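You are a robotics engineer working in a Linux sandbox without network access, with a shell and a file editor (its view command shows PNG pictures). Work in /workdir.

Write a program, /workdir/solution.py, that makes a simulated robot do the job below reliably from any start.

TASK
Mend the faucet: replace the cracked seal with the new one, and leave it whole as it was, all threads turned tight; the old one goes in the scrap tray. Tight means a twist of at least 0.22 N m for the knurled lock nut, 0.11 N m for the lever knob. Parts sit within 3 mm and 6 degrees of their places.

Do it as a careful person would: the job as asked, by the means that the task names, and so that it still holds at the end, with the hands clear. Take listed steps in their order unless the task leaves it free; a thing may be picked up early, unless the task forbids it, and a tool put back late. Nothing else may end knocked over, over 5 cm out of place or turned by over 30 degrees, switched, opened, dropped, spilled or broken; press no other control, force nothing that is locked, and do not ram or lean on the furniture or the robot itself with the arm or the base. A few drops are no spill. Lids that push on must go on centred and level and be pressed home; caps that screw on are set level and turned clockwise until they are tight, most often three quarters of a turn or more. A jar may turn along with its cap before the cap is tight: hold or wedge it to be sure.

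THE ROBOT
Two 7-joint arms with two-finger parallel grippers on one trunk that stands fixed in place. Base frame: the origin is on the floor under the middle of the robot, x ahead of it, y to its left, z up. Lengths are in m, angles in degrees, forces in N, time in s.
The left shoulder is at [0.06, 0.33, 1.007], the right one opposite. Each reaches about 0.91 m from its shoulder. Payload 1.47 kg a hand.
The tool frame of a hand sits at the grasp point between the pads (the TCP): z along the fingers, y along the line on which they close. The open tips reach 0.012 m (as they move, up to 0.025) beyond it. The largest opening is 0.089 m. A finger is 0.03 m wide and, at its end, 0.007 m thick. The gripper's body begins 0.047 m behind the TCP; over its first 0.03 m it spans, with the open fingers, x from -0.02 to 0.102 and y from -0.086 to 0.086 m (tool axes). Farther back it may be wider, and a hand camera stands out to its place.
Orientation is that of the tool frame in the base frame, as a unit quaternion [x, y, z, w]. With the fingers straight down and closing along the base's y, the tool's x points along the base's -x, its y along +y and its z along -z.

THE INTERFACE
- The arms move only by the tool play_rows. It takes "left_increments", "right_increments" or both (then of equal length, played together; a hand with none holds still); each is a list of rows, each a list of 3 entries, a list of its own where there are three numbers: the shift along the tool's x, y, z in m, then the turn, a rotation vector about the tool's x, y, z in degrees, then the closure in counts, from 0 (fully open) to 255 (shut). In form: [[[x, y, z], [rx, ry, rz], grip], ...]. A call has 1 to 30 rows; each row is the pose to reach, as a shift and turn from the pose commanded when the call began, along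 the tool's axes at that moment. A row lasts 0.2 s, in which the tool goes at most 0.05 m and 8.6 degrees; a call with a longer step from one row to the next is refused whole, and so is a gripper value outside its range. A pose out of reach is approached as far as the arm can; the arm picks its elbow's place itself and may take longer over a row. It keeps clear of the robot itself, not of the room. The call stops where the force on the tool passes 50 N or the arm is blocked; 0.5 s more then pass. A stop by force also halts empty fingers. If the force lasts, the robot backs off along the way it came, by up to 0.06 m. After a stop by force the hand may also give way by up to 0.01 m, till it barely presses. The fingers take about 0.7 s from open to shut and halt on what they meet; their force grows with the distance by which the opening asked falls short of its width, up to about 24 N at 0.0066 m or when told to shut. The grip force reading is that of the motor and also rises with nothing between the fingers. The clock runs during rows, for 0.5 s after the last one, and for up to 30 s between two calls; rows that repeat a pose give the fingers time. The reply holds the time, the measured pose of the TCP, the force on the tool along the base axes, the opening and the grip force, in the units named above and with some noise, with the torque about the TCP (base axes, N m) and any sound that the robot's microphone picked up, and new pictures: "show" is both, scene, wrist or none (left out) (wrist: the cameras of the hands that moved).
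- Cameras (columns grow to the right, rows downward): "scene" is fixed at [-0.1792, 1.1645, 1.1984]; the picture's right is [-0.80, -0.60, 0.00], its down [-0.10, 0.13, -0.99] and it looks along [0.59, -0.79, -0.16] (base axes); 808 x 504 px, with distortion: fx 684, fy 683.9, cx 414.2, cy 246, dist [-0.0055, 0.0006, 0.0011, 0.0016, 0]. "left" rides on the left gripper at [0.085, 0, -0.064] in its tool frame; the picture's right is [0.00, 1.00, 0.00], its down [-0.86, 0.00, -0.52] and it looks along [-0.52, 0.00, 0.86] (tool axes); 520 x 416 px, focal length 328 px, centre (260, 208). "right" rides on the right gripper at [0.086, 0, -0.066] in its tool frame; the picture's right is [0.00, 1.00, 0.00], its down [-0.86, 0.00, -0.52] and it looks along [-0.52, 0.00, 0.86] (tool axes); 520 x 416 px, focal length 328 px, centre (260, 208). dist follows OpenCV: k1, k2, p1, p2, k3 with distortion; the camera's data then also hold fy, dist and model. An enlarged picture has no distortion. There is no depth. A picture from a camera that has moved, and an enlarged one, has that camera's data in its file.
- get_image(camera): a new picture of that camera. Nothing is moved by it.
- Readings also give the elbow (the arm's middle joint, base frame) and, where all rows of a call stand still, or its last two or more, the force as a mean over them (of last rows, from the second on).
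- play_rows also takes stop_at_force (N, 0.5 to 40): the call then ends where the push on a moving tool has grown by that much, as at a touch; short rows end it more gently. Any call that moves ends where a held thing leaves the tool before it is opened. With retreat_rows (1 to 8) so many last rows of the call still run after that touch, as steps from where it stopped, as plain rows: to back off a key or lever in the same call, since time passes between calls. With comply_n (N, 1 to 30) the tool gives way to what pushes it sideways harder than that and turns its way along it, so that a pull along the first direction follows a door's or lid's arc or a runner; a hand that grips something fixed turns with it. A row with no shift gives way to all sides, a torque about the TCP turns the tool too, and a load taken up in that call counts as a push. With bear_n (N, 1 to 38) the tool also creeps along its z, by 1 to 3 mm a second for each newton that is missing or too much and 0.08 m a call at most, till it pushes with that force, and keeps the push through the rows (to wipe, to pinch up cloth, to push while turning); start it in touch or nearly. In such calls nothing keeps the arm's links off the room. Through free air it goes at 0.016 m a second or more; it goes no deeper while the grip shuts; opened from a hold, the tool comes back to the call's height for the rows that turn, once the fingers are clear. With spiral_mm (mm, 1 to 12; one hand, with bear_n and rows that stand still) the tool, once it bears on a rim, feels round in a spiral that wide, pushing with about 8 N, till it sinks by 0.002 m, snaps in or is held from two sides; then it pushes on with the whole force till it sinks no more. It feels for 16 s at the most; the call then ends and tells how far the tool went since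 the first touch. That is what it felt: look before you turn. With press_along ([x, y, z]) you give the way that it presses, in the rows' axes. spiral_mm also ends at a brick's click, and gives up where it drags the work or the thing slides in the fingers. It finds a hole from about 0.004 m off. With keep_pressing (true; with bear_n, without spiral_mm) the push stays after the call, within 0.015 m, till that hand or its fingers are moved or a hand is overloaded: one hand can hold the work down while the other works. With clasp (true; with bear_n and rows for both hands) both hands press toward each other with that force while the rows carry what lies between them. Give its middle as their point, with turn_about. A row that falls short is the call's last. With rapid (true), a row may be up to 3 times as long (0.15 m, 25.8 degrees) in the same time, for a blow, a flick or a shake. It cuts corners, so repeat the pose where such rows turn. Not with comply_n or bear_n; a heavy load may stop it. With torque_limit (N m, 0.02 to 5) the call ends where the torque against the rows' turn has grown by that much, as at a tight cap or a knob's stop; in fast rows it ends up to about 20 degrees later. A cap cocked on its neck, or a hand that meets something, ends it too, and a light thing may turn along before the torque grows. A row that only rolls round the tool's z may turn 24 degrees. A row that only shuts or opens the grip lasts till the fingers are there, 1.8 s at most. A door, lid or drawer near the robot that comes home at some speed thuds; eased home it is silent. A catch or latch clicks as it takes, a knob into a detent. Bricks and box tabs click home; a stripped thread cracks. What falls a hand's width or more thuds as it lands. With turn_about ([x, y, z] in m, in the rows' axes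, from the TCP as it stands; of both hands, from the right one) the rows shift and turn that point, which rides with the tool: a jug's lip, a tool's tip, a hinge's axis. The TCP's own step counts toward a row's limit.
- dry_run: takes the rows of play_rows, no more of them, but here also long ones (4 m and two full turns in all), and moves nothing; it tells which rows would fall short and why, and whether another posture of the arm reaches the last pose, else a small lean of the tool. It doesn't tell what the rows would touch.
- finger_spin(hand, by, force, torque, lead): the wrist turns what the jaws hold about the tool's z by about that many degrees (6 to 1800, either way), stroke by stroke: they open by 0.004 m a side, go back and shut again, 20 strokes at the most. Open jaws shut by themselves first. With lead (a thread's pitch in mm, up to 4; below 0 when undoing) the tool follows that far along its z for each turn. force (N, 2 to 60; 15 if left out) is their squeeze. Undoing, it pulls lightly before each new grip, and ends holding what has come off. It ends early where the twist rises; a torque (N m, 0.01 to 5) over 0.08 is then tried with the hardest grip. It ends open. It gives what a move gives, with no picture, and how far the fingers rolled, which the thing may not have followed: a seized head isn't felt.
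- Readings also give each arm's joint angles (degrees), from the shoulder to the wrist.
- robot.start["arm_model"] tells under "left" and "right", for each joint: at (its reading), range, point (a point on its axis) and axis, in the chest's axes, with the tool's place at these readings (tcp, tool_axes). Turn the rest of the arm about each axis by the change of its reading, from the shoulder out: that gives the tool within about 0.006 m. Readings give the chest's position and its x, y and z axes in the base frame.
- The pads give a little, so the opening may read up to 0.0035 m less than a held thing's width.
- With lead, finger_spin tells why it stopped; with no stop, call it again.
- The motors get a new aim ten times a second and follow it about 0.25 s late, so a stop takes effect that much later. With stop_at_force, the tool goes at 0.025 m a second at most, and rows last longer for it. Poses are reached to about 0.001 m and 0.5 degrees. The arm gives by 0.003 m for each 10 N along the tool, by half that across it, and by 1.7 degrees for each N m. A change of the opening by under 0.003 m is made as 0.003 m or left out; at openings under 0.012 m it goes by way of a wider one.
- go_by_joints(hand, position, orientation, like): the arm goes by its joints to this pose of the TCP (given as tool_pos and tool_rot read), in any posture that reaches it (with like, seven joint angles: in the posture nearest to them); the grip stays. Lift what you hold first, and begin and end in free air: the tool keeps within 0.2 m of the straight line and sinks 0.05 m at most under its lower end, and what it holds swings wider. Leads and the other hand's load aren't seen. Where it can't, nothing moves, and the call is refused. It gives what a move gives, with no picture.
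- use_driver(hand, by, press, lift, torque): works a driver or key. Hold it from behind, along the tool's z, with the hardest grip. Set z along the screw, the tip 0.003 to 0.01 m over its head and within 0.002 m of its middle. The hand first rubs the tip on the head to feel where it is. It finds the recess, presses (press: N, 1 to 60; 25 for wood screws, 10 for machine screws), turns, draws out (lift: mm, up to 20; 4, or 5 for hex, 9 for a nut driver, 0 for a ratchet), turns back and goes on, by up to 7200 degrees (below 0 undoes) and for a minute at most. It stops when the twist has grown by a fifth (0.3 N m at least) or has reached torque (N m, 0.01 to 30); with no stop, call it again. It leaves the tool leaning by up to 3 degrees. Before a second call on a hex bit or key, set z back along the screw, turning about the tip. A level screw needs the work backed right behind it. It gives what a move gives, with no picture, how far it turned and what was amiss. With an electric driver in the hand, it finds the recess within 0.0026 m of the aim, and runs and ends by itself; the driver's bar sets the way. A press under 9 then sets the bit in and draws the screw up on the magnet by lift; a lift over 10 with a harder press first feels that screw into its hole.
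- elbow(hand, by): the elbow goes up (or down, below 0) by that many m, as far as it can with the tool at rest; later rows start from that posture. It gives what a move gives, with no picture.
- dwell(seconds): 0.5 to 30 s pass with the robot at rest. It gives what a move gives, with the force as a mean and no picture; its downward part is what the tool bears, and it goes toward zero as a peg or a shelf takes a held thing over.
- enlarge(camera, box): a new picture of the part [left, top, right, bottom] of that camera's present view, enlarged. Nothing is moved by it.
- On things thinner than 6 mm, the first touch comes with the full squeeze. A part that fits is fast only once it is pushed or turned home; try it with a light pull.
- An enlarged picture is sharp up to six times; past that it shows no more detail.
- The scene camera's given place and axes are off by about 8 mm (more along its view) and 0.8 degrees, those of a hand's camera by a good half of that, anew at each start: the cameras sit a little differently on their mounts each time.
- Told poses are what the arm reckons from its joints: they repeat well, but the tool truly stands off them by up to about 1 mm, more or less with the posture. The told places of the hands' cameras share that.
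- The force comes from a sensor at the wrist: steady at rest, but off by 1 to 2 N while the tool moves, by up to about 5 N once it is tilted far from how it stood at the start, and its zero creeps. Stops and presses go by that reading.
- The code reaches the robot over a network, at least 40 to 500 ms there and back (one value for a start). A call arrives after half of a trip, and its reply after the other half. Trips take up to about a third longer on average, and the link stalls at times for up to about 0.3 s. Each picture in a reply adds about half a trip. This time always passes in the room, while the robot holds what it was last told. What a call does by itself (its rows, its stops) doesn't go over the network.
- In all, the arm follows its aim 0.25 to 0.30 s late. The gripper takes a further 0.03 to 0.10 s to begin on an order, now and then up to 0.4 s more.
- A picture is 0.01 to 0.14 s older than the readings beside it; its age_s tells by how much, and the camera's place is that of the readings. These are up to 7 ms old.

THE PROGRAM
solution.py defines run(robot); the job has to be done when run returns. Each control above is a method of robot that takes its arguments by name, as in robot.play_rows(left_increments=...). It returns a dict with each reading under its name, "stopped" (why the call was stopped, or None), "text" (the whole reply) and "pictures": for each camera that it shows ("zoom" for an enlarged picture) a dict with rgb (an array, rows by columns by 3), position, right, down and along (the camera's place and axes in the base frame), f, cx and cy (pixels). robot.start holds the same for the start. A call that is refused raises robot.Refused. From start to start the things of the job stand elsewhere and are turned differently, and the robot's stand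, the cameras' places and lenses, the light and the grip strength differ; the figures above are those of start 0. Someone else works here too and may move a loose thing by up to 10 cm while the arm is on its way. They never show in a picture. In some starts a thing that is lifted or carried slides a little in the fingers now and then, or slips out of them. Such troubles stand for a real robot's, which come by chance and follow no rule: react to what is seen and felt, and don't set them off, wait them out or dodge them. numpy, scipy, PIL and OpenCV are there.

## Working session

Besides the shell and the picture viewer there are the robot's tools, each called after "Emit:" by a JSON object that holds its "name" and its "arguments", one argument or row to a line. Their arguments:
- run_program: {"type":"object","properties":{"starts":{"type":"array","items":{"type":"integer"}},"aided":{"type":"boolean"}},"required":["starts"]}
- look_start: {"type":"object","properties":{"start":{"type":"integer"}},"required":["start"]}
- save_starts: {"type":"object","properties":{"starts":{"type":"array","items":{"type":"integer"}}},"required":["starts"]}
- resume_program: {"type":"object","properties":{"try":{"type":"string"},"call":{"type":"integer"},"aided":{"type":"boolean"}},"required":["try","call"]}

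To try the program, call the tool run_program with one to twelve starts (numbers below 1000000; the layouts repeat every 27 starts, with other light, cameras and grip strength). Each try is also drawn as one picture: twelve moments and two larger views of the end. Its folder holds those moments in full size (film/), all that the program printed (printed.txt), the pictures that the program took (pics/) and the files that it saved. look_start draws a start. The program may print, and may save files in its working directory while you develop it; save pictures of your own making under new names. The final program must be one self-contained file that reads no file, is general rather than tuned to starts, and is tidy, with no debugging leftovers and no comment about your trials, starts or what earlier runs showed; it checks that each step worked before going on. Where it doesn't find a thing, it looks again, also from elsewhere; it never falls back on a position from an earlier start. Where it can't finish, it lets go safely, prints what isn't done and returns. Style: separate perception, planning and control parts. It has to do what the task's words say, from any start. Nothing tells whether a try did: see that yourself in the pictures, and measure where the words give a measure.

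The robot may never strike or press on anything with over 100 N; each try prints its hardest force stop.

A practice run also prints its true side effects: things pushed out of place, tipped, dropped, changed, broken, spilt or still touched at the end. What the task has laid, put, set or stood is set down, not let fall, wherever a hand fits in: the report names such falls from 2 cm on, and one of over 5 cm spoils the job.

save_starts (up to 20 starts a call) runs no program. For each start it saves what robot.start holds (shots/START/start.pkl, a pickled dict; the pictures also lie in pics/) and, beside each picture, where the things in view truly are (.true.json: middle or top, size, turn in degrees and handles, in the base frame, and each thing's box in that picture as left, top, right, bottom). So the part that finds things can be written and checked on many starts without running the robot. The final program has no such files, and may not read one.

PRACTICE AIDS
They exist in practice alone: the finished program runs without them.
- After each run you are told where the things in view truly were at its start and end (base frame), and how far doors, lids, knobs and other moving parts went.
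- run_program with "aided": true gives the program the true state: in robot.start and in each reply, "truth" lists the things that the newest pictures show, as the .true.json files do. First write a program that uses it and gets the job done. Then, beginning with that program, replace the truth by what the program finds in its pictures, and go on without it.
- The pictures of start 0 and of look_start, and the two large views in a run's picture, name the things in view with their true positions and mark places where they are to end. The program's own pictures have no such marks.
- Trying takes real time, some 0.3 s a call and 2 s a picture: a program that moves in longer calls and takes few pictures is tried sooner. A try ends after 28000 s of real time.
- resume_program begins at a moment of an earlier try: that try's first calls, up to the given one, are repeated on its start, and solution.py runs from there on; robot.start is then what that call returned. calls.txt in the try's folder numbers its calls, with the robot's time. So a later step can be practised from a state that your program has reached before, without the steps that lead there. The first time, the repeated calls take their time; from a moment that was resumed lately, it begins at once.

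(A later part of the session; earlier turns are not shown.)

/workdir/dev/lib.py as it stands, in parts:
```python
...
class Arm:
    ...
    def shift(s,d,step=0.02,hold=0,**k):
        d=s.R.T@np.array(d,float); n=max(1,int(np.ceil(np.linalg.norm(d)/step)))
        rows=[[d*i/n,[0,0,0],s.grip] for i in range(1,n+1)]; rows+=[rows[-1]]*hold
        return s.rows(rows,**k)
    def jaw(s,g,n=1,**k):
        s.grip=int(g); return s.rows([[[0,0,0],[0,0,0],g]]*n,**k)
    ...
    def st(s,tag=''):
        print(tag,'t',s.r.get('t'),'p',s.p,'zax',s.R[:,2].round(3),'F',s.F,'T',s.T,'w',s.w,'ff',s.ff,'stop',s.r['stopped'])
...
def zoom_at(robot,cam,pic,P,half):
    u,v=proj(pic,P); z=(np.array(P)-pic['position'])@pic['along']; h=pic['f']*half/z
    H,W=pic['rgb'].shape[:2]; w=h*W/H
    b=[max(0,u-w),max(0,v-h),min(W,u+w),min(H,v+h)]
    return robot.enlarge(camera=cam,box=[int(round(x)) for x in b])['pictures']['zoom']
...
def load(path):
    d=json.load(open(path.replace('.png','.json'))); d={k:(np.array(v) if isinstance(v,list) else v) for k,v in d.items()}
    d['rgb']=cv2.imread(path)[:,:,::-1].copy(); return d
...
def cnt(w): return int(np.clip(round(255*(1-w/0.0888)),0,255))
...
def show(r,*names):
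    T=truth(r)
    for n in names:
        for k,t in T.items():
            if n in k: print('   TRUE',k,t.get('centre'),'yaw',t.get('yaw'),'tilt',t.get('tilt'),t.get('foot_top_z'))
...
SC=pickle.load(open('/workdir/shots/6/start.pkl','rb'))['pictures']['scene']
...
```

View /workdir/dev/m.png

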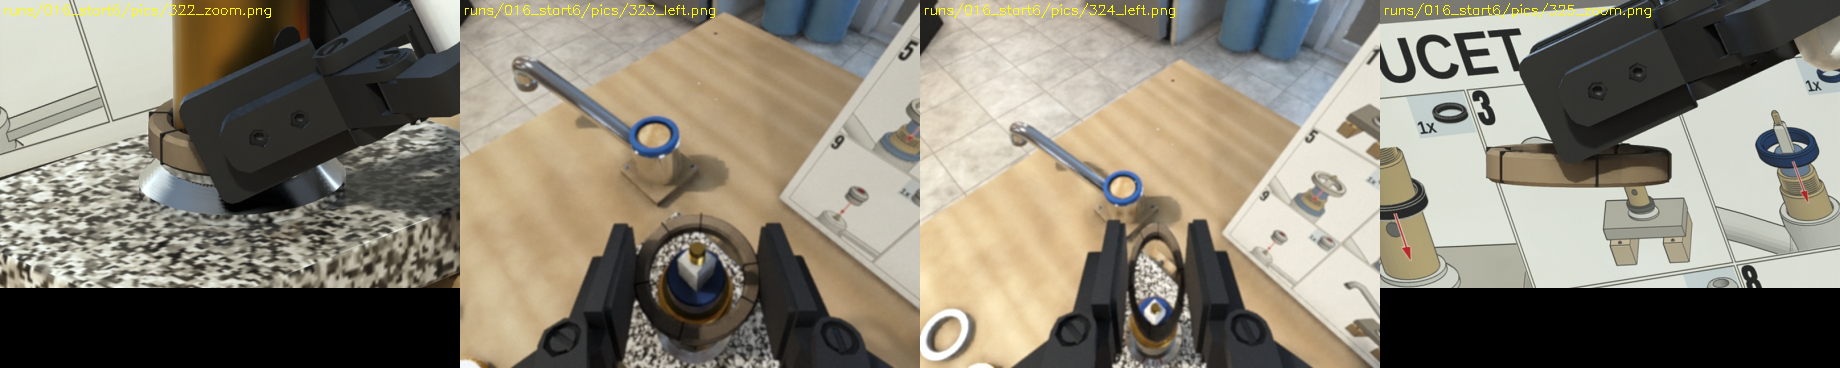

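```bash
cd /workdir; ls; ls dev runs; cat dev/lib.py
```

```text
dev
pics
runs
shots
solution.py
start0
dev:
__pycache__
k1.py
kin.py
lib.py
m.png
mont.py
peg.py
side.py

runs:
002_start1
003_start1
004_start6
005_start6
006_start6
007_start6
008_start6
009_start6
010_start6
011_start6
012_start6
013_start6
014_start6
015_start6
016_start6
import numpy as np, json, pickle, cv2
from scipy.spatial.transform import Rotation as Rot
np.set_printoptions(precision=4,suppress=True,linewidth=160)
Z=np.array([0,0,1.])
def rz(d): return Rot.from_euler('z',d,degrees=True).as_matrix()
def ry(d): return Rot.from_euler('y',d,degrees=True).as_matrix()
def rx(d): return Rot.from_euler('x',d,degrees=True).as_matrix()
DOWN=np.diag([-1.,1,-1])
def tool(yaw,tilt=0):
    """yaw: azimuth of the tool's x (camera side) when vertical; tilt>0: fingers swing toward the camera side (camera on top)"""
    return rz(yaw)@np.diag([1.,-1,-1])@ry(tilt)
class Arm:
    def __init__(s,robot,side):
        s.robot=robot; s.side=side; s.grip=0; s.take(robot.start)
    def take(s,r):
        s.r=r
        if s.side+'_tool_pos' in r:
            s.p=np.array(r[s.side+'_tool_pos']); s.R=Rot.from_quat(r[s.side+'_tool_rot']).as_matrix()
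            s.F=np.array(r[s.side+'_force']); s.T=np.array(r[s.side+'_torque']); s.w=r[s.side+'_gripper_width']; s.q=np.array(r[s.side+'_joint angles']); s.ff=r[s.side+'_finger_force']
        return r
    def rows(s,rows,**k):
        rows=[[[float(v) for v in a],[float(v) for v in b],int(g)] for a,b,g in rows]
        return s.take(s.robot.play_rows(**{s.side+'_increments':rows},**k))
    def go(s,p=None,R=None,step=0.03,turn=7,hold=0,**k):
        p=s.p if p is None else np.array(p,float); R=s.R if R is None else R
        while True:
            d=s.R.T@(p-s.p); w=Rot.from_matrix(s.R.T@R).as_rotvec(degrees=True)
            n=max(1,int(np.ceil(max(np.linalg.norm(d)/step,np.linalg.norm(w)/turn))))
            m=min(n,30-hold)
            rows=[[d*i/n,w*i/n,s.grip] for i in range(1,m+1)]
            rows+=[rows[-1]]*hold
            r=s.rows(rows,**k)
            if m==n or r['stopped']: return r
    def goto(s,p=None,R=None,**k):
        p=s.p.copy() if p is None else p; R=s.R.copy() if R is None else R
        r=s.go(p,R,**k)
        if not r['stopped']: r=s.go(p,R)
        return r
    def shift(s,d,step=0.02,hold=0,**k):
        d=s.R.T@np.array(d,float); n=max(1,int(np.ceil(np.linalg.norm(d)/step)))
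        rows=[[d*i/n,[0,0,0],s.grip] for i in range(1,n+1)]; rows+=[rows[-1]]*hold
        return s.rows(rows,**k)
    def jaw(s,g,n=1,**k):
        s.grip=int(g); return s.rows([[[0,0,0],[0,0,0],g]]*n,**k)
    def joints(s,p,R,like=None):
        k={} if like is None else dict(like=[float(v) for v in like])
        return s.take(s.robot.go_by_joints(hand=s.side,position=[float(v) for v in p],orientation=[float(v) for v in Rot.from_matrix(R).as_quat()],**k))
    def st(s,tag=''):
        print(tag,'t',s.r.get('t'),'p',s.p,'zax',s.R[:,2].round(3),'F',s.F,'T',s.T,'w',s.w,'ff',s.ff,'stop',s.r['stopped'])
def proj(pic,P):
    d=np.asarray(P,float)-pic['position']; z=d@pic['along']
    return np.stack([pic['cx']+pic['f']*(d@pic['right'])/z,pic['cy']+pic['f']*(d@pic['down'])/z],-1)
def zoom_at(robot,cam,pic,P,half):
    u,v=proj(pic,P); z=(np.array(P)-pic['position'])@pic['along']; h=pic['f']*half/z
    H,W=pic['rgb'].shape[:2]; w=h*W/H
    b=[max(0,u-w),max(0,v-h),min(W,u+w),min(H,v+h)]
    return robot.enlarge(camera=cam,box=[int(round(x)) for x in b])['pictures']['zoom']
def truth(r): return {t['name']:t for t in r['truth']}
def load(path):
    d=json.load(open(path.replace('.png','.json'))); d={k:(np.array(v) if isinstance(v,list) else v) for k,v in d.items()}
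    d['rgb']=cv2.imread(path)[:,:,::-1].copy(); return d
class Kin:
    def __init__(s,m,chest=(0,0,1.007)):
        s.at=np.array(m['at']); s.lim=np.array(m['range']); s.pt=np.array(m['point'])+chest; s.ax=np.array(m['axis']); s.ax/=np.linalg.norm(s.ax,axis=1)[:,None]
        s.tcp=np.array(m['tcp'])+chest; s.Rt=Rot.from_matrix(np.array(m['tool_axes']).T).as_matrix()
    def fk(s,q):
        R=np.eye(3); t=np.zeros(3); P=[];A=[]
        for i in range(7):
            p=R@s.pt[i]+t; a=R@s.ax[i]; P.append(p);A.append(a)
            Ri=cv2.Rodrigues(a*np.radians(q[i]-s.at[i]))[0]
            R=Ri@R; t=Ri@(t-p)+p
        return R@s.tcp+t,R@s.Rt,np.array(P),np.array(A)
    def ik(s,p,R,q,margin=3,it=100):
        q=np.array(q,float)
        for _ in range(it):
            x,X,P,A=s.fk(q); e=np.r_[p-x,0.3*cv2.Rodrigues(R@X.T)[0].ravel()]
            if np.linalg.norm(e)<2e-4: return q
            J=np.vstack([np.cross(A,x-P).T,0.3*A.T])
            dq=np.degrees(J.T@np.linalg.solve(J@J.T+1e-4*np.eye(6),e)); dq*=min(1,20/np.abs(dq).max())
            q=np.clip(q+dq,s.lim[:,0]+margin,s.lim[:,1]-margin)
        return None
def tip(w): return 0.012+np.sqrt(0.055**2-(w/2-0.0089)**2)-0.04204
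def cnt(w): return int(np.clip(round(255*(1-w/0.0888)),0,255))
def turn(A,deg,dz=0,per=20,**k):
    n=int(np.ceil(abs(deg)/per)); return A.rows([[[0,0,dz*i/n],[0,0,deg*i/n],A.grip] for i in range(1,n+1)],**k)
def extra(r):
    return ' | '.join(l for l in r['text'].split('\n') if not l.startswith(('left_','right_','chest','t:')))
def show(r,*names):
    T=truth(r)
    for n in names:
        for k,t in T.items():
            if n in k: print('   TRUE',k,t.get('centre'),'yaw',t.get('yaw'),'tilt',t.get('tilt'),t.get('foot_top_z'))
def yaw_of(R): return np.degrees(np.arctan2(-R[0,1],R[1,1]))+180
def park(L,xy,zbot,w,R=None,openw=None):
    """zbot: how far the part's bottom hangs under the TCP"""
    L.go([L.p[0],L.p[1],max(L.p[2],1.0)])
    L.goto([xy[0],xy[1],1.0],R); L.goto([xy[0],xy[1],0.74+zbot+0.008],R,show='wrist')
    L.shift([0,0,-0.016],step=0.002,stop_at_force=4); L.st('touch'); print('  expected',0.74+zbot)
    L.jaw(cnt(openw or w+0.012),2); p=L.p.copy()
    r=L.shift([0,0,0.06],show='wrist'); return p,r
def ring_pose(bottom,az,th,w=0.051,lift=0.001):
    R=tool(az,th); t=np.tan(np.radians(max(th,1e-3))); s=np.clip(0.002*(1/t-t),-0.012,0.015)
    return np.array(bottom)+Z*lift-s*(rz(az)@[1,0,0])-R@[-0.015,0,tip(w)],R
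SC=pickle.load(open('/workdir/shots/6/start.pkl','rb'))['pictures']['scene']
def unscrew(L,c,zb,grab,w,pitch,nmin,sweep=180):
    """zb: part's bottom; grab: tips above bottom"""
    y0=-sweep/2; L.grip=cnt(w+0.012)
    L.goto(c+Z*1.0,tool(y0)); z=zb+grab+tip(w)
    for k in range(24):
        L.goto(c+Z*z,tool(y0)); L.jaw(255,2)
        dz=pitch*sweep/360; turn(L,-sweep,-dz,per=15); z+=dz
        if k>=nmin:
            z0=L.p[2]; r=L.shift([0,0,0.005],step=0.001,stop_at_force=6); L.st(f'pull {k}'); 
            if not r['stopped']: return z
        L.jaw(cnt(w+0.012),1); turn(L,sweep,per=23)
def lift_off(L,c,zb,grab,w,az=0):
    L.grip=cnt(w+0.012); L.go([*L.p[:2],max(1.0,L.p[2])]); L.goto(c+Z*1.0,tool(az)); z=zb+grab+tip(w); L.goto(c+Z*z,tool(az)); L.jaw(255,3); L.st('grip')
    L.shift([0,0,0.96-zb],step=0.004,stop_at_force=10,show='wrist'); L.st('lift')
def ring_park(L,xy,az,th,w=.051,z=.74):
    p,R=ring_pose([*xy,z],az,th,w)
    L.go([p[0],p[1],L.p[2]],R); L.goto(p+Z*.008,R); print(L.q)
    L.shift([0,0,-0.016],step=0.002,stop_at_force=3); L.st('touch'); print(p)
    L.jaw(cnt(w+0.012),2); return L.shift([0,0,0.06],show='wrist')
```

```bash
cd /workdir; cat solution.py; cat dev/kin.py; cat dev/mont.py; cat runs/010_start6/solution.py
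```

```text
import sys; sys.path.insert(0,'/workdir/dev')
from lib import *
def run(robot):
    L=Arm(robot,'left'); sc=SC
    c=np.array([.67,.16,0]); L.grip=cnt(0.064); L.jaw(cnt(0.054),2)
    p0=L.p.copy()
    L.shift([0,0,-.014],step=0.001,stop_at_force=3); L.st('deep'); print('deeper by',p0[2]-L.p[2])
    L.shift([0,0,.0005]); L.jaw(255,3); L.st('grip'); zoom_at(robot,'scene',sc,c+Z*.81,0.04)
    r=L.shift([0,0,.10],step=0.005,stop_at_force=10,show='wrist'); show(r,'crack'); print(L.p[2],L.w)
    r=L.shift([0,0,.1],step=0.049,show='wrist'); show(r,'crack'); print(L.p[2],L.w,L.ff,r['stopped']); zoom_at(robot,'scene',sc,L.p-Z*.02,0.04)
from lib import *
def rodr(a,t):
    K=np.zeros(a.shape[:-1]+(3,3)); K[...,0,1]=-a[...,2];K[...,0,2]=a[...,1];K[...,1,0]=a[...,2];K[...,1,2]=-a[...,0];K[...,2,0]=-a[...,1];K[...,2,1]=a[...,0]
    t=t[...,None,None]; return np.eye(3)+np.sin(t)*K+(1-np.cos(t))*K@K
class BK(Kin):
    def fkb(s,q):
        n=len(q); R=np.tile(np.eye(3),(n,1,1)); t=np.zeros((n,3)); P=[];A=[]
        for i in range(7):
            p=R@s.pt[i]+t; a=R@s.ax[i]; P.append(p);A.append(a)
            Ri=rodr(a,np.radians(q[:,i]-s.at[i])); R=Ri@R; t=np.einsum('nij,nj->ni',Ri,t-p)+p
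        return R@s.tcp+t,R@s.Rt,np.stack(P,1),np.stack(A,1)
    def ikb(s,p,R,q,it=60,w3=0.02):
        q=q.copy(); W=np.ones(7); W[2]=w3
        for _ in range(it):
            x,X,P,A=s.fkb(q); e=np.c_[p-x,0.3*Rot.from_matrix(R@X.transpose(0,2,1)).as_rotvec()]
            J=np.concatenate([np.cross(A,x[:,None]-P),0.3*A],2).transpose(0,2,1)*W
            dq=np.degrees(np.einsum('nji,nj->ni',J,np.linalg.solve(J@J.transpose(0,2,1)+2e-4*np.eye(6),e[...,None])[...,0]))*W
            q+=dq*np.minimum(1,20/np.abs(dq).max(1,keepdims=True))
        return q,np.linalg.norm(e,axis=1)
if __name__=='__main__':
    d=pickle.load(open('/workdir/shots/0/start.pkl','rb'))
    for side,pos,th in [('left',[.67,.16,.808],65),('left',[.52,.25,.74],65),('right',[.67,.16,.808],65),('right',[.55,.0,.74],65)]:
        K=BK(d['arm_model'][side]); print(side,pos,th)
        azs=np.arange(-120,121,20); PR=[ring_pose(pos,a,th) for a in azs]
        for j5 in (-90,90):
            q0=np.tile([10,40,0,90,j5,50,-j5],(len(azs),1)).astype(float)
            q,e=K.ikb(np.array([a for a,b in PR]),np.array([b for a,b in PR]),q0)
            P=K.fkb(q)[2]
            for a,qq,ee,pp in zip(azs,q,e,P):
                if ee<1e-3 and qq[5]>0 and qq[4]*j5>0: print('  ',a,qq.round(0),pp[5].round(2))
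import sys, cv2, numpy as np
def mont(files, out, cols=3, w=None, labels=True):
    ims=[cv2.imread(f) if isinstance(f,str) else f for f in files]
    if w is None: w=max(i.shape[1] for i in ims)
    ims=[cv2.resize(i,(w,int(i.shape[0]*w/i.shape[1])),interpolation=cv2.INTER_AREA if w<i.shape[1] else cv2.INTER_CUBIC) for i in ims]
    h=max(i.shape[0] for i in ims)
    rows=(len(ims)+cols-1)//cols
    M=np.zeros((rows*h,cols*w,3),np.uint8)
    for k,i in enumerate(ims):
        if labels and isinstance(files[k],str): cv2.putText(i,files[k][-34:],(3,14),0,0.45,(0,255,255),1)
        M[(k//cols)*h:(k//cols)*h+i.shape[0],(k%cols)*w:(k%cols+1)*w]=i
    cv2.imwrite(out,M)
if __name__=='__main__':
    mont(sys.argv[4:],sys.argv[1],int(sys.argv[2]),int(sys.argv[3]))
import sys; sys.path.insert(0,'/workdir/dev')
from lib import *
def run(robot):
    L=Arm(robot,'left'); sc=SC
    c=np.array([.67,.16,0]); turn(L,-150)
    z=unscrew(L,c,0.932,0.005,0.027,0.001,8); L.shift([0,0,.03],step=0.003); show(robot.get_image(camera='left'),'knob')
    p,r=park(L,(0.50,0.10),0.005+tip(.027),0.027,tool(0)); show(r,'knob')
    lift_off(L,c,0.912,0.004,0.039,-90); p,r=park(L,(0.50,0.03),0.004+tip(.039),0.039,tool(-90)); show(r,'faucet lever')
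    lift_off(L,c,0.898,0.0015,0.048); p,r=park(L,(0.50,0.18),0.0015+tip(.048),0.048,tool(0)); show(r,'dome')
    L.go([*L.p[:2],1.0]); z=unscrew(L,c,0.885,0.002,0.05,0.0015,10); show(robot.get_image(camera='left'),'nut'); L.shift([0,0,.065],step=0.004,show='wrist'); L.st('nut up')
    p,r=park(L,(0.50,0.26),0.002+tip(.05),0.05,tool(0)); show(r,'nut')
    lift_off(L,c,0.876,0.002,0.053); p,r=park(L,(0.50,0.34),0.002+tip(.053),0.053,tool(0)); show(r,'glide')
    L.go([*L.p[:2],1.0]); L.grip=cnt(0.062)
    p,R=ring_pose(c+Z*.8675,-60,30)
    L.goto(p+Z*.09,R); L.goto(p+Z*.015,R); L.go(p,R,step=0.002,stop_at_force=5); L.st('at blue'); print(p,L.q)
    L.jaw(255,3,show='wrist'); L.st('grip')
    r=L.shift([0,0,.1],step=0.004,stop_at_force=10,show='wrist'); show(r,'spout','blue'); L.st('lift')
    r=ring_park(L,(0.50,0.42),-70,30); show(r,'blue')
    L.go([*L.p[:2],1.02])
    az=-70; u=rz(az)@[-1,0,0]
    R=tool(az,22); p=c+u*0.078+Z*0.872; L.grip=cnt(0.04)
    L.goto(p+Z*.1,R,show='wrist'); L.goto(p+Z*.03,R); L.go(p,R,step=0.002,stop_at_force=5); L.st('at spout'); print(p,L.q)
    L.jaw(255,3,show='wrist'); L.st('grip')
    L.shift([0,0,.07],step=0.004,stop_at_force=15); r=L.shift([0,0,.07],show='wrist'); show(r,'spout','crack'); L.st('up')
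    p2=p+[0.095,0.15,0]
    L.goto(p2+Z*.14,R); L.goto(p2+Z*0.0,R,show='wrist'); L.st('over peg')
    r=L.shift([0,0,-.08],step=0.003,stop_at_force=6,show='wrist'); L.st('on peg'); show(r,'spout'); zoom_at(robot,'scene',sc,p2-Z*.08,0.1)
```

View /workdir/start0/pics/000_scene.png

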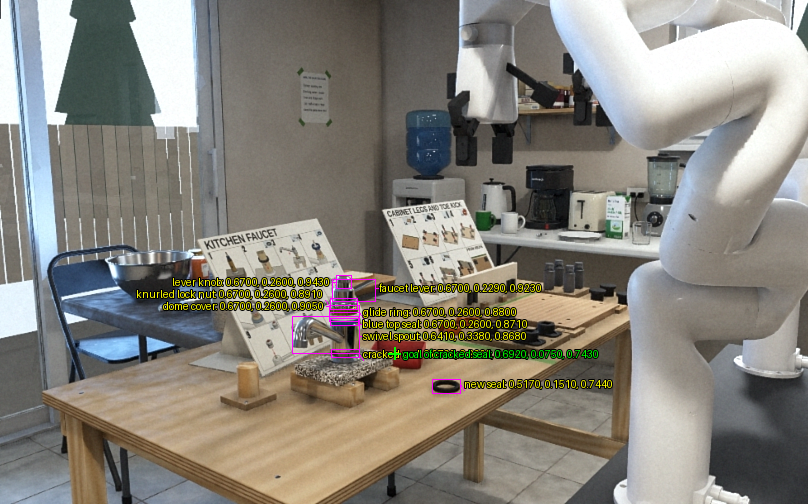

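```bash
cd /workdir; ls runs/016_start6 runs/016_start6/pics; cat runs/016_start6/printed.txt; cat shots/0/pics/*left*.true.json | head -150
```

```text
runs/016_start6:
calls.txt
film
film.png
pics
printed.txt
solution.py

runs/016_start6/pics:
322_zoom.json
322_zoom.png
323_left.json
323_left.png
324_left.json
324_left.png
325_zoom.json
325_zoom.png
deep t 551.4 p [0.6622 0.152  0.8249] zax [ 0.636  0.645 -0.424] F [-2.1  1.  -1.5] T [ 0.11 -0.32 -0.34] w 0.0536 ff 0.5 stop stopped in row 8 (left hand): the force on the tool changed by as much as was asked; the commanded pose now lies on the row's line, as far along as the tool got
deeper by 0.00660000000000005
grip t 554.3 p [0.6619 0.1525 0.8262] zax [ 0.636  0.645 -0.424] F [-4.9  2.3 -0.6] T [ 0.23 -0.17 -0.05] w 0.0508 ff 28.2 stop None
   TRUE cracked seal [0.67, 0.16, 0.912] yaw -90.0 tilt 0 [0.908, 0.917]
0.926 0.0504
   TRUE cracked seal [0.671, 0.162, 0.999] yaw -90.0 tilt 1 [0.994, 1.003]
1.0252 0.0256 26.7 None
{"time_s": 0.0, "things": [{"name": "new seal", "centre": [0.517, 0.151, 0.744], "size": [0.051, 0.051, 0.009], "yaw": -81.0, "tilt": 0, "foot_top_z": [0.74, 0.749], "box": [152, 177, 183, 205]}, {"name": "swivel spout", "centre": [0.641, 0.338, 0.868], "size": [0.218, 0.051, 0.102], "yaw": -70.0, "tilt": 0, "foot_top_z": [0.817, 0.919], "box": [213, 275, 344, 310]}, {"name": "blue top seal", "centre": [0.67, 0.26, 0.871], "size": [0.051, 0.051, 0.009], "yaw": -90.0, "tilt": 0, "foot_top_z": [0.867, 0.876], "box": [213, 296, 244, 307]}, {"name": "glide ring", "centre": [0.67, 0.26, 0.88], "size": [0.053, 0.053, 0.009], "yaw": -90.0, "tilt": 0, "foot_top_z": [0.876, 0.885], "box": [211, 300, 245, 316]}, {"name": "dome cover", "centre": [0.67, 0.26, 0.905], "size": [0.048, 0.048, 0.014], "yaw": -90.0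, "tilt": 0, "foot_top_z": [0.898, 0.912], "box": [211, 311, 243, 333]}, {"name": "faucet lever", "centre": [0.67, 0.229, 0.923], "size": [0.102, 0.039, 0.022], "yaw": -90.0, "tilt": 0, "foot_top_z": [0.912, 0.934], "box": [170, 321, 239, 346]}, {"name": "knurled lock nut", "centre": [0.67, 0.26, 0.891], "size": [0.05, 0.05, 0.013], "yaw": -90.0, "tilt": 0, "foot_top_z": [0.885, 0.898], "box": [211, 304, 244, 323]}, {"name": "lever knob", "centre": [0.67, 0.26, 0.943], "size": [0.027, 0.027, 0.021], "yaw": -90.0, "tilt": 0, "foot_top_z": [0.932, 0.953], "box": [215, 336, 234, 357]}, {"name": "cracked seal", "centre": [0.67, 0.26, 0.812], "size": [0.051, 0.051, 0.009], "yaw": -90.0, "tilt": 0, "foot_top_z": [0.808, 0.817], "box": [217, 272, 246, 285]}, {"name": "scrap tray", "top": [0.692, 0.075, 0.743], "size": [0.094, 0.094], "yaw": 30.0}]}
```

```bash
cd /workdir; python3 -c "
import json,glob
for s in range(14):
    T={}
    for f in glob.glob(f'shots/{s}/pics/*.true.json'):
        for t in json.load(open(f))['things']: T[t['name']]=t
    print(s,T['lever knob']['centre'][:2],T['faucet lever']['yaw'],'seal',T.get('new seal',{}).get('centre'),'tray',T.get('scrap tray',{}).get('top'),T.get('scrap tray',{}).get('yaw'))
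"
cat > solution.py <<'E'
import sys; sys.path.insert(0,'/workdir/dev')
from lib import *
def run(robot):
    L=Arm(robot,'left'); sc=SC
    c=np.array([.67,.16,0]); L.grip=cnt(0.064); L.jaw(cnt(0.056),2)
    L.shift([0,0,-.003]); L.jaw(255,3); L.st('grip')
    r=L.shift([0,0,.081],step=0.005,stop_at_force=10,show='wrist'); show(r,'crack'); L.st('up')
    y=L.R[:,1].copy(); x=np.cross(y,Z)
    r=L.shift(y*.006,step=0.001,stop_at_force=3,show='wrist'); show(r,'crack'); L.st('side')
    r=L.shift(-Z*.008,step=0.001,stop_at_force=3,show='wrist'); show(r,'crack'); L.st('down'); zoom_at(robot,'scene',sc,c+Z*.89,0.04)
    r=L.jaw(cnt(.053),2,show='wrist'); show(r,'crack'); L.st('open'); zoom_at(robot,'scene',sc,c+Z*.89,0.04)
    r=L.shift(-Z*.02,step=0.004,show='wrist'); show(r,'crack'); L.st('down2'); zoom_at(robot,'scene',sc,c+Z*.89,0.04)
    r=L.jaw(255,3,show='wrist'); show(r,'crack'); L.st('grip2'); zoom_at(robot,'scene',sc,c+Z*.89,0.04)
    r=L.shift(-y*.002+Z*.01,step=0.002,stop_at_force=10); r=L.shift([0,0,.03],step=0.005,stop_at_force=10,show='wrist'); show(r,'crack'); L.st('up')
    r=L.shift([0,0,.08],step=0.01,show='wrist'); show(r,'crack'); L.st('off'); zoom_at(robot,'scene',sc,L.p-Z*.02,0.04)
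E
```

```text
0 [0.67, 0.26] -90.0 seal [0.517, 0.151, 0.744] tray [0.692, 0.075, 0.743] 30.0
1 [0.67, 0.16] -90.0 seal [0.626, -0.004, 0.744] tray [0.645, -0.125, 0.743] -90.0
2 [0.643, 0.163] -45.0 seal [0.627, 0.015, 0.744] tray [0.827, -0.057, 0.743] -45.0
3 [0.643, 0.092] -45.0 seal [0.676, -0.149, 0.744] tray [0.766, -0.036, 0.743] 162.0
4 [0.67, 0.21] -90.0 seal [0.733, -0.009, 0.744] tray [0.557, 0.014, 0.743] -149.0
5 [0.67, 0.11] -90.0 seal [0.489, 0.139, 0.744] tray [0.645, -0.175, 0.743] -90.0
6 [0.67, 0.16] -90.0 seal [0.603, 0.048, 0.744] tray [0.612, -0.07, 0.743] -13.0
7 [0.67, 0.06] -90.0 seal [0.607, 0.193, 0.744] tray [0.645, -0.225, 0.743] -90.0
8 [0.67, 0.16] -90.0 seal [0.71, -0.048, 0.744] tray [0.594, -0.009, 0.743] 15.0
9 [0.67, 0.26] -90.0 seal [0.569, 0.147, 0.744] tray [0.645, -0.025, 0.743] -90.0
10 [0.67, 0.11] -90.0 seal [0.485, 0.031, 0.744] tray [0.691, -0.057, 0.743] -16.0
11 [0.67, 0.21] -90.0 seal [0.654, 0.322, 0.744] tray [0.581, 0.002, 0.743] -148.0
12 [0.67, 0.11] -90.0 seal [0.728, -0.046, 0.744] tray [0.573, -0.082, 0.743] 80.0
13 [0.644, 0.233] -45.0 seal [0.579, 0.13, 0.744] tray [0.827, 0.014, 0.743] -45.0
```

Emit:
{"name": "resume_program", "arguments": {
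  "try": "012_start6",
  "call": 265,
  "aided": true
}}

```text
start 6: the program ran to its end; ended at 578 s after 17 calls; force stops 0; side effects: fc worn is still touched; picture: runs/017_start6/film.png
truly, at the start (base frame, m): new seal middle [0.603, 0.048, 0.744], turned -57.0 degrees; swivel spout middle [0.641, 0.238, 0.868], turned -70.0 degrees; blue top seal middle [0.67, 0.16, 0.871], turned -90.0 degrees; glide ring middle [0.67, 0.16, 0.88], turned -90.0 degrees; dome cover middle [0.67, 0.16, 0.905], turned -90.0 degrees; faucet lever middle [0.67, 0.129, 0.923], turned -90.0 degrees; knurled lock nut middle [0.67, 0.16, 0.891], turned -90.0 degrees; lever knob middle [0.67, 0.16, 0.943], turned -90.0 degrees; cracked seal middle [0.67, 0.16, 0.812], turned -90.0 degrees; scrap tray top [0.612, -0.07, 0.743], turned -13.0 degrees
truly, at the end (base frame, m): new seal middle [0.603, 0.048, 0.744], turned -57.0 degrees; swivel spout middle [0.741, 0.39, 0.802], turned -73.0 degrees; blue top seal middle [0.765, 0.31, 0.807], turned -109.0 degrees; glide ring middle [0.5, 0.339, 0.744], turned -89.0 degrees; dome cover middle [0.501, 0.179, 0.747], turned -90.0 degrees; faucet lever middle [0.5, -0.003, 0.751], turned -90.0 degrees; knurled lock nut middle [0.5, 0.26, 0.746], turned 1.0 degrees; lever knob middle [0.5, 0.1, 0.75], turned -177.0 degrees; cracked seal middle [0.672, 0.16, 0.996], turned -90.0 degrees; scrap tray top [0.612, -0.07, 0.743], turned -13.0 degrees; scrap tray middle [0.612, -0.07, 0.754], turned -13.0 degrees; faucet leaflet middle [0.922, -0.03, 0.873], turned -93.0 degrees
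grip t 551.7 p [0.662  0.1518 0.8286] zax [ 0.636  0.645 -0.424] F [-1.9  0.9 -1.9] T [ 0.11 -0.33 -0.32] w 0.0504 ff 27.7 stop None
   TRUE cracked seal [0.67, 0.16, 0.893] yaw -90.0 tilt 0 [0.888, 0.898]
up t 556.1 p [0.6619 0.1525 0.909 ] zax [ 0.636  0.645 -0.424] F [-2.   0.9 -1.9] T [ 0.1  -0.31 -0.34] w 0.0504 ff 27.8 stop None
   TRUE cracked seal [0.672, 0.158, 0.893] yaw -90.0 tilt 0 [0.888, 0.897]
side t 558.5 p [0.6639 0.15   0.9088] zax [ 0.636  0.645 -0.424] F [-2.3  0.7 -1.8] T [ 0.12 -0.29 -0.28] w 0.0504 ff 28.0 stop stopped in row 6 (left hand): the force on the tool changed by as much as was asked; the commanded pose now lies on the row's line, as far along as the tool got
   TRUE cracked seal [0.672, 0.158, 0.889] yaw -90.0 tilt 0 [0.884, 0.893]
down t 561.1 p [0.6637 0.1502 0.9048] zax [ 0.636  0.645 -0.424] F [-2.4  0.9 -1.4] T [ 0.1  -0.31 -0.33] w 0.0504 ff 27.5 stop stopped in row 7 (left hand): the force on the tool changed by as much as was asked; the commanded pose now lies on the row's line, as far along as the tool got
   TRUE cracked seal [0.671, 0.159, 0.882] yaw -91.0 tilt 17 [0.867, 0.897]
open t 563.4 p [0.6637 0.1503 0.9049] zax [ 0.635  0.646 -0.423] F [-4.1  2.2 -1.6] T [ 0.16 -0.28 -0.28] w 0.0532 ff 1.6 stop None
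   TRUE cracked seal [0.671, 0.16, 0.887] yaw -90.0 tilt 1 [0.882, 0.892]
down2 t 566.2 p [0.664  0.1512 0.8855] zax [ 0.637  0.645 -0.421] F [-4.3  3.4 -0.1] T [ 0.16 -0.32 -0.31] w 0.0536 ff 1.2 stop None
   TRUE cracked seal [0.671, 0.159, 0.888] yaw -90.0 tilt 1 [0.883, 0.893]
grip2 t 568.9 p [0.6631 0.1517 0.8851] zax [ 0.637  0.647 -0.42 ] F [-6.8  4.1 -0.2] T [ 0.19 -0.32 -0.26] w 0.0504 ff 27.9 stop None
   TRUE cracked seal [0.671, 0.159, 0.928] yaw -90.0 tilt 1 [0.923, 0.933]
up t 574.1 p [0.6628 0.151  0.9255] zax [ 0.64   0.642 -0.422] F [-2.2  1.2 -2.2] T [ 0.12 -0.37 -0.39] w 0.0504 ff 27.3 stop None
   TRUE cracked seal [0.672, 0.16, 0.996] yaw -90.0 tilt 0 [0.991, 1.001]
off t 576.9 p [0.6623 0.1511 1.0049] zax [ 0.64   0.644 -0.419] F [-1.8  0.6 -2.3] T [ 0.16 -0.34 -0.3 ] w 0.0252 ff 28.4 stop None
```

```bash
cd /workdir; ls runs/017_start6/pics/*.png | tr '\n' ' '; python3 dev/mont.py dev/m.png 3 520 runs/017_start6/pics/*zoom.png $(ls runs/017_start6/pics/*left.png | tail -6 | head -4)
```

```text
runs/017_start6/pics/321_left.png runs/017_start6/pics/322_left.png runs/017_start6/pics/323_left.png runs/017_start6/pics/324_zoom.png runs/017_start6/pics/325_left.png runs/017_start6/pics/326_zoom.png runs/017_start6/pics/327_left.png runs/017_start6/pics/328_zoom.png runs/017_start6/pics/329_left.png runs/017_start6/pics/330_zoom.png runs/017_start6/pics/332_left.png runs/017_start6/pics/334_left.png runs/017_start6/pics/335_zoom.png 
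```

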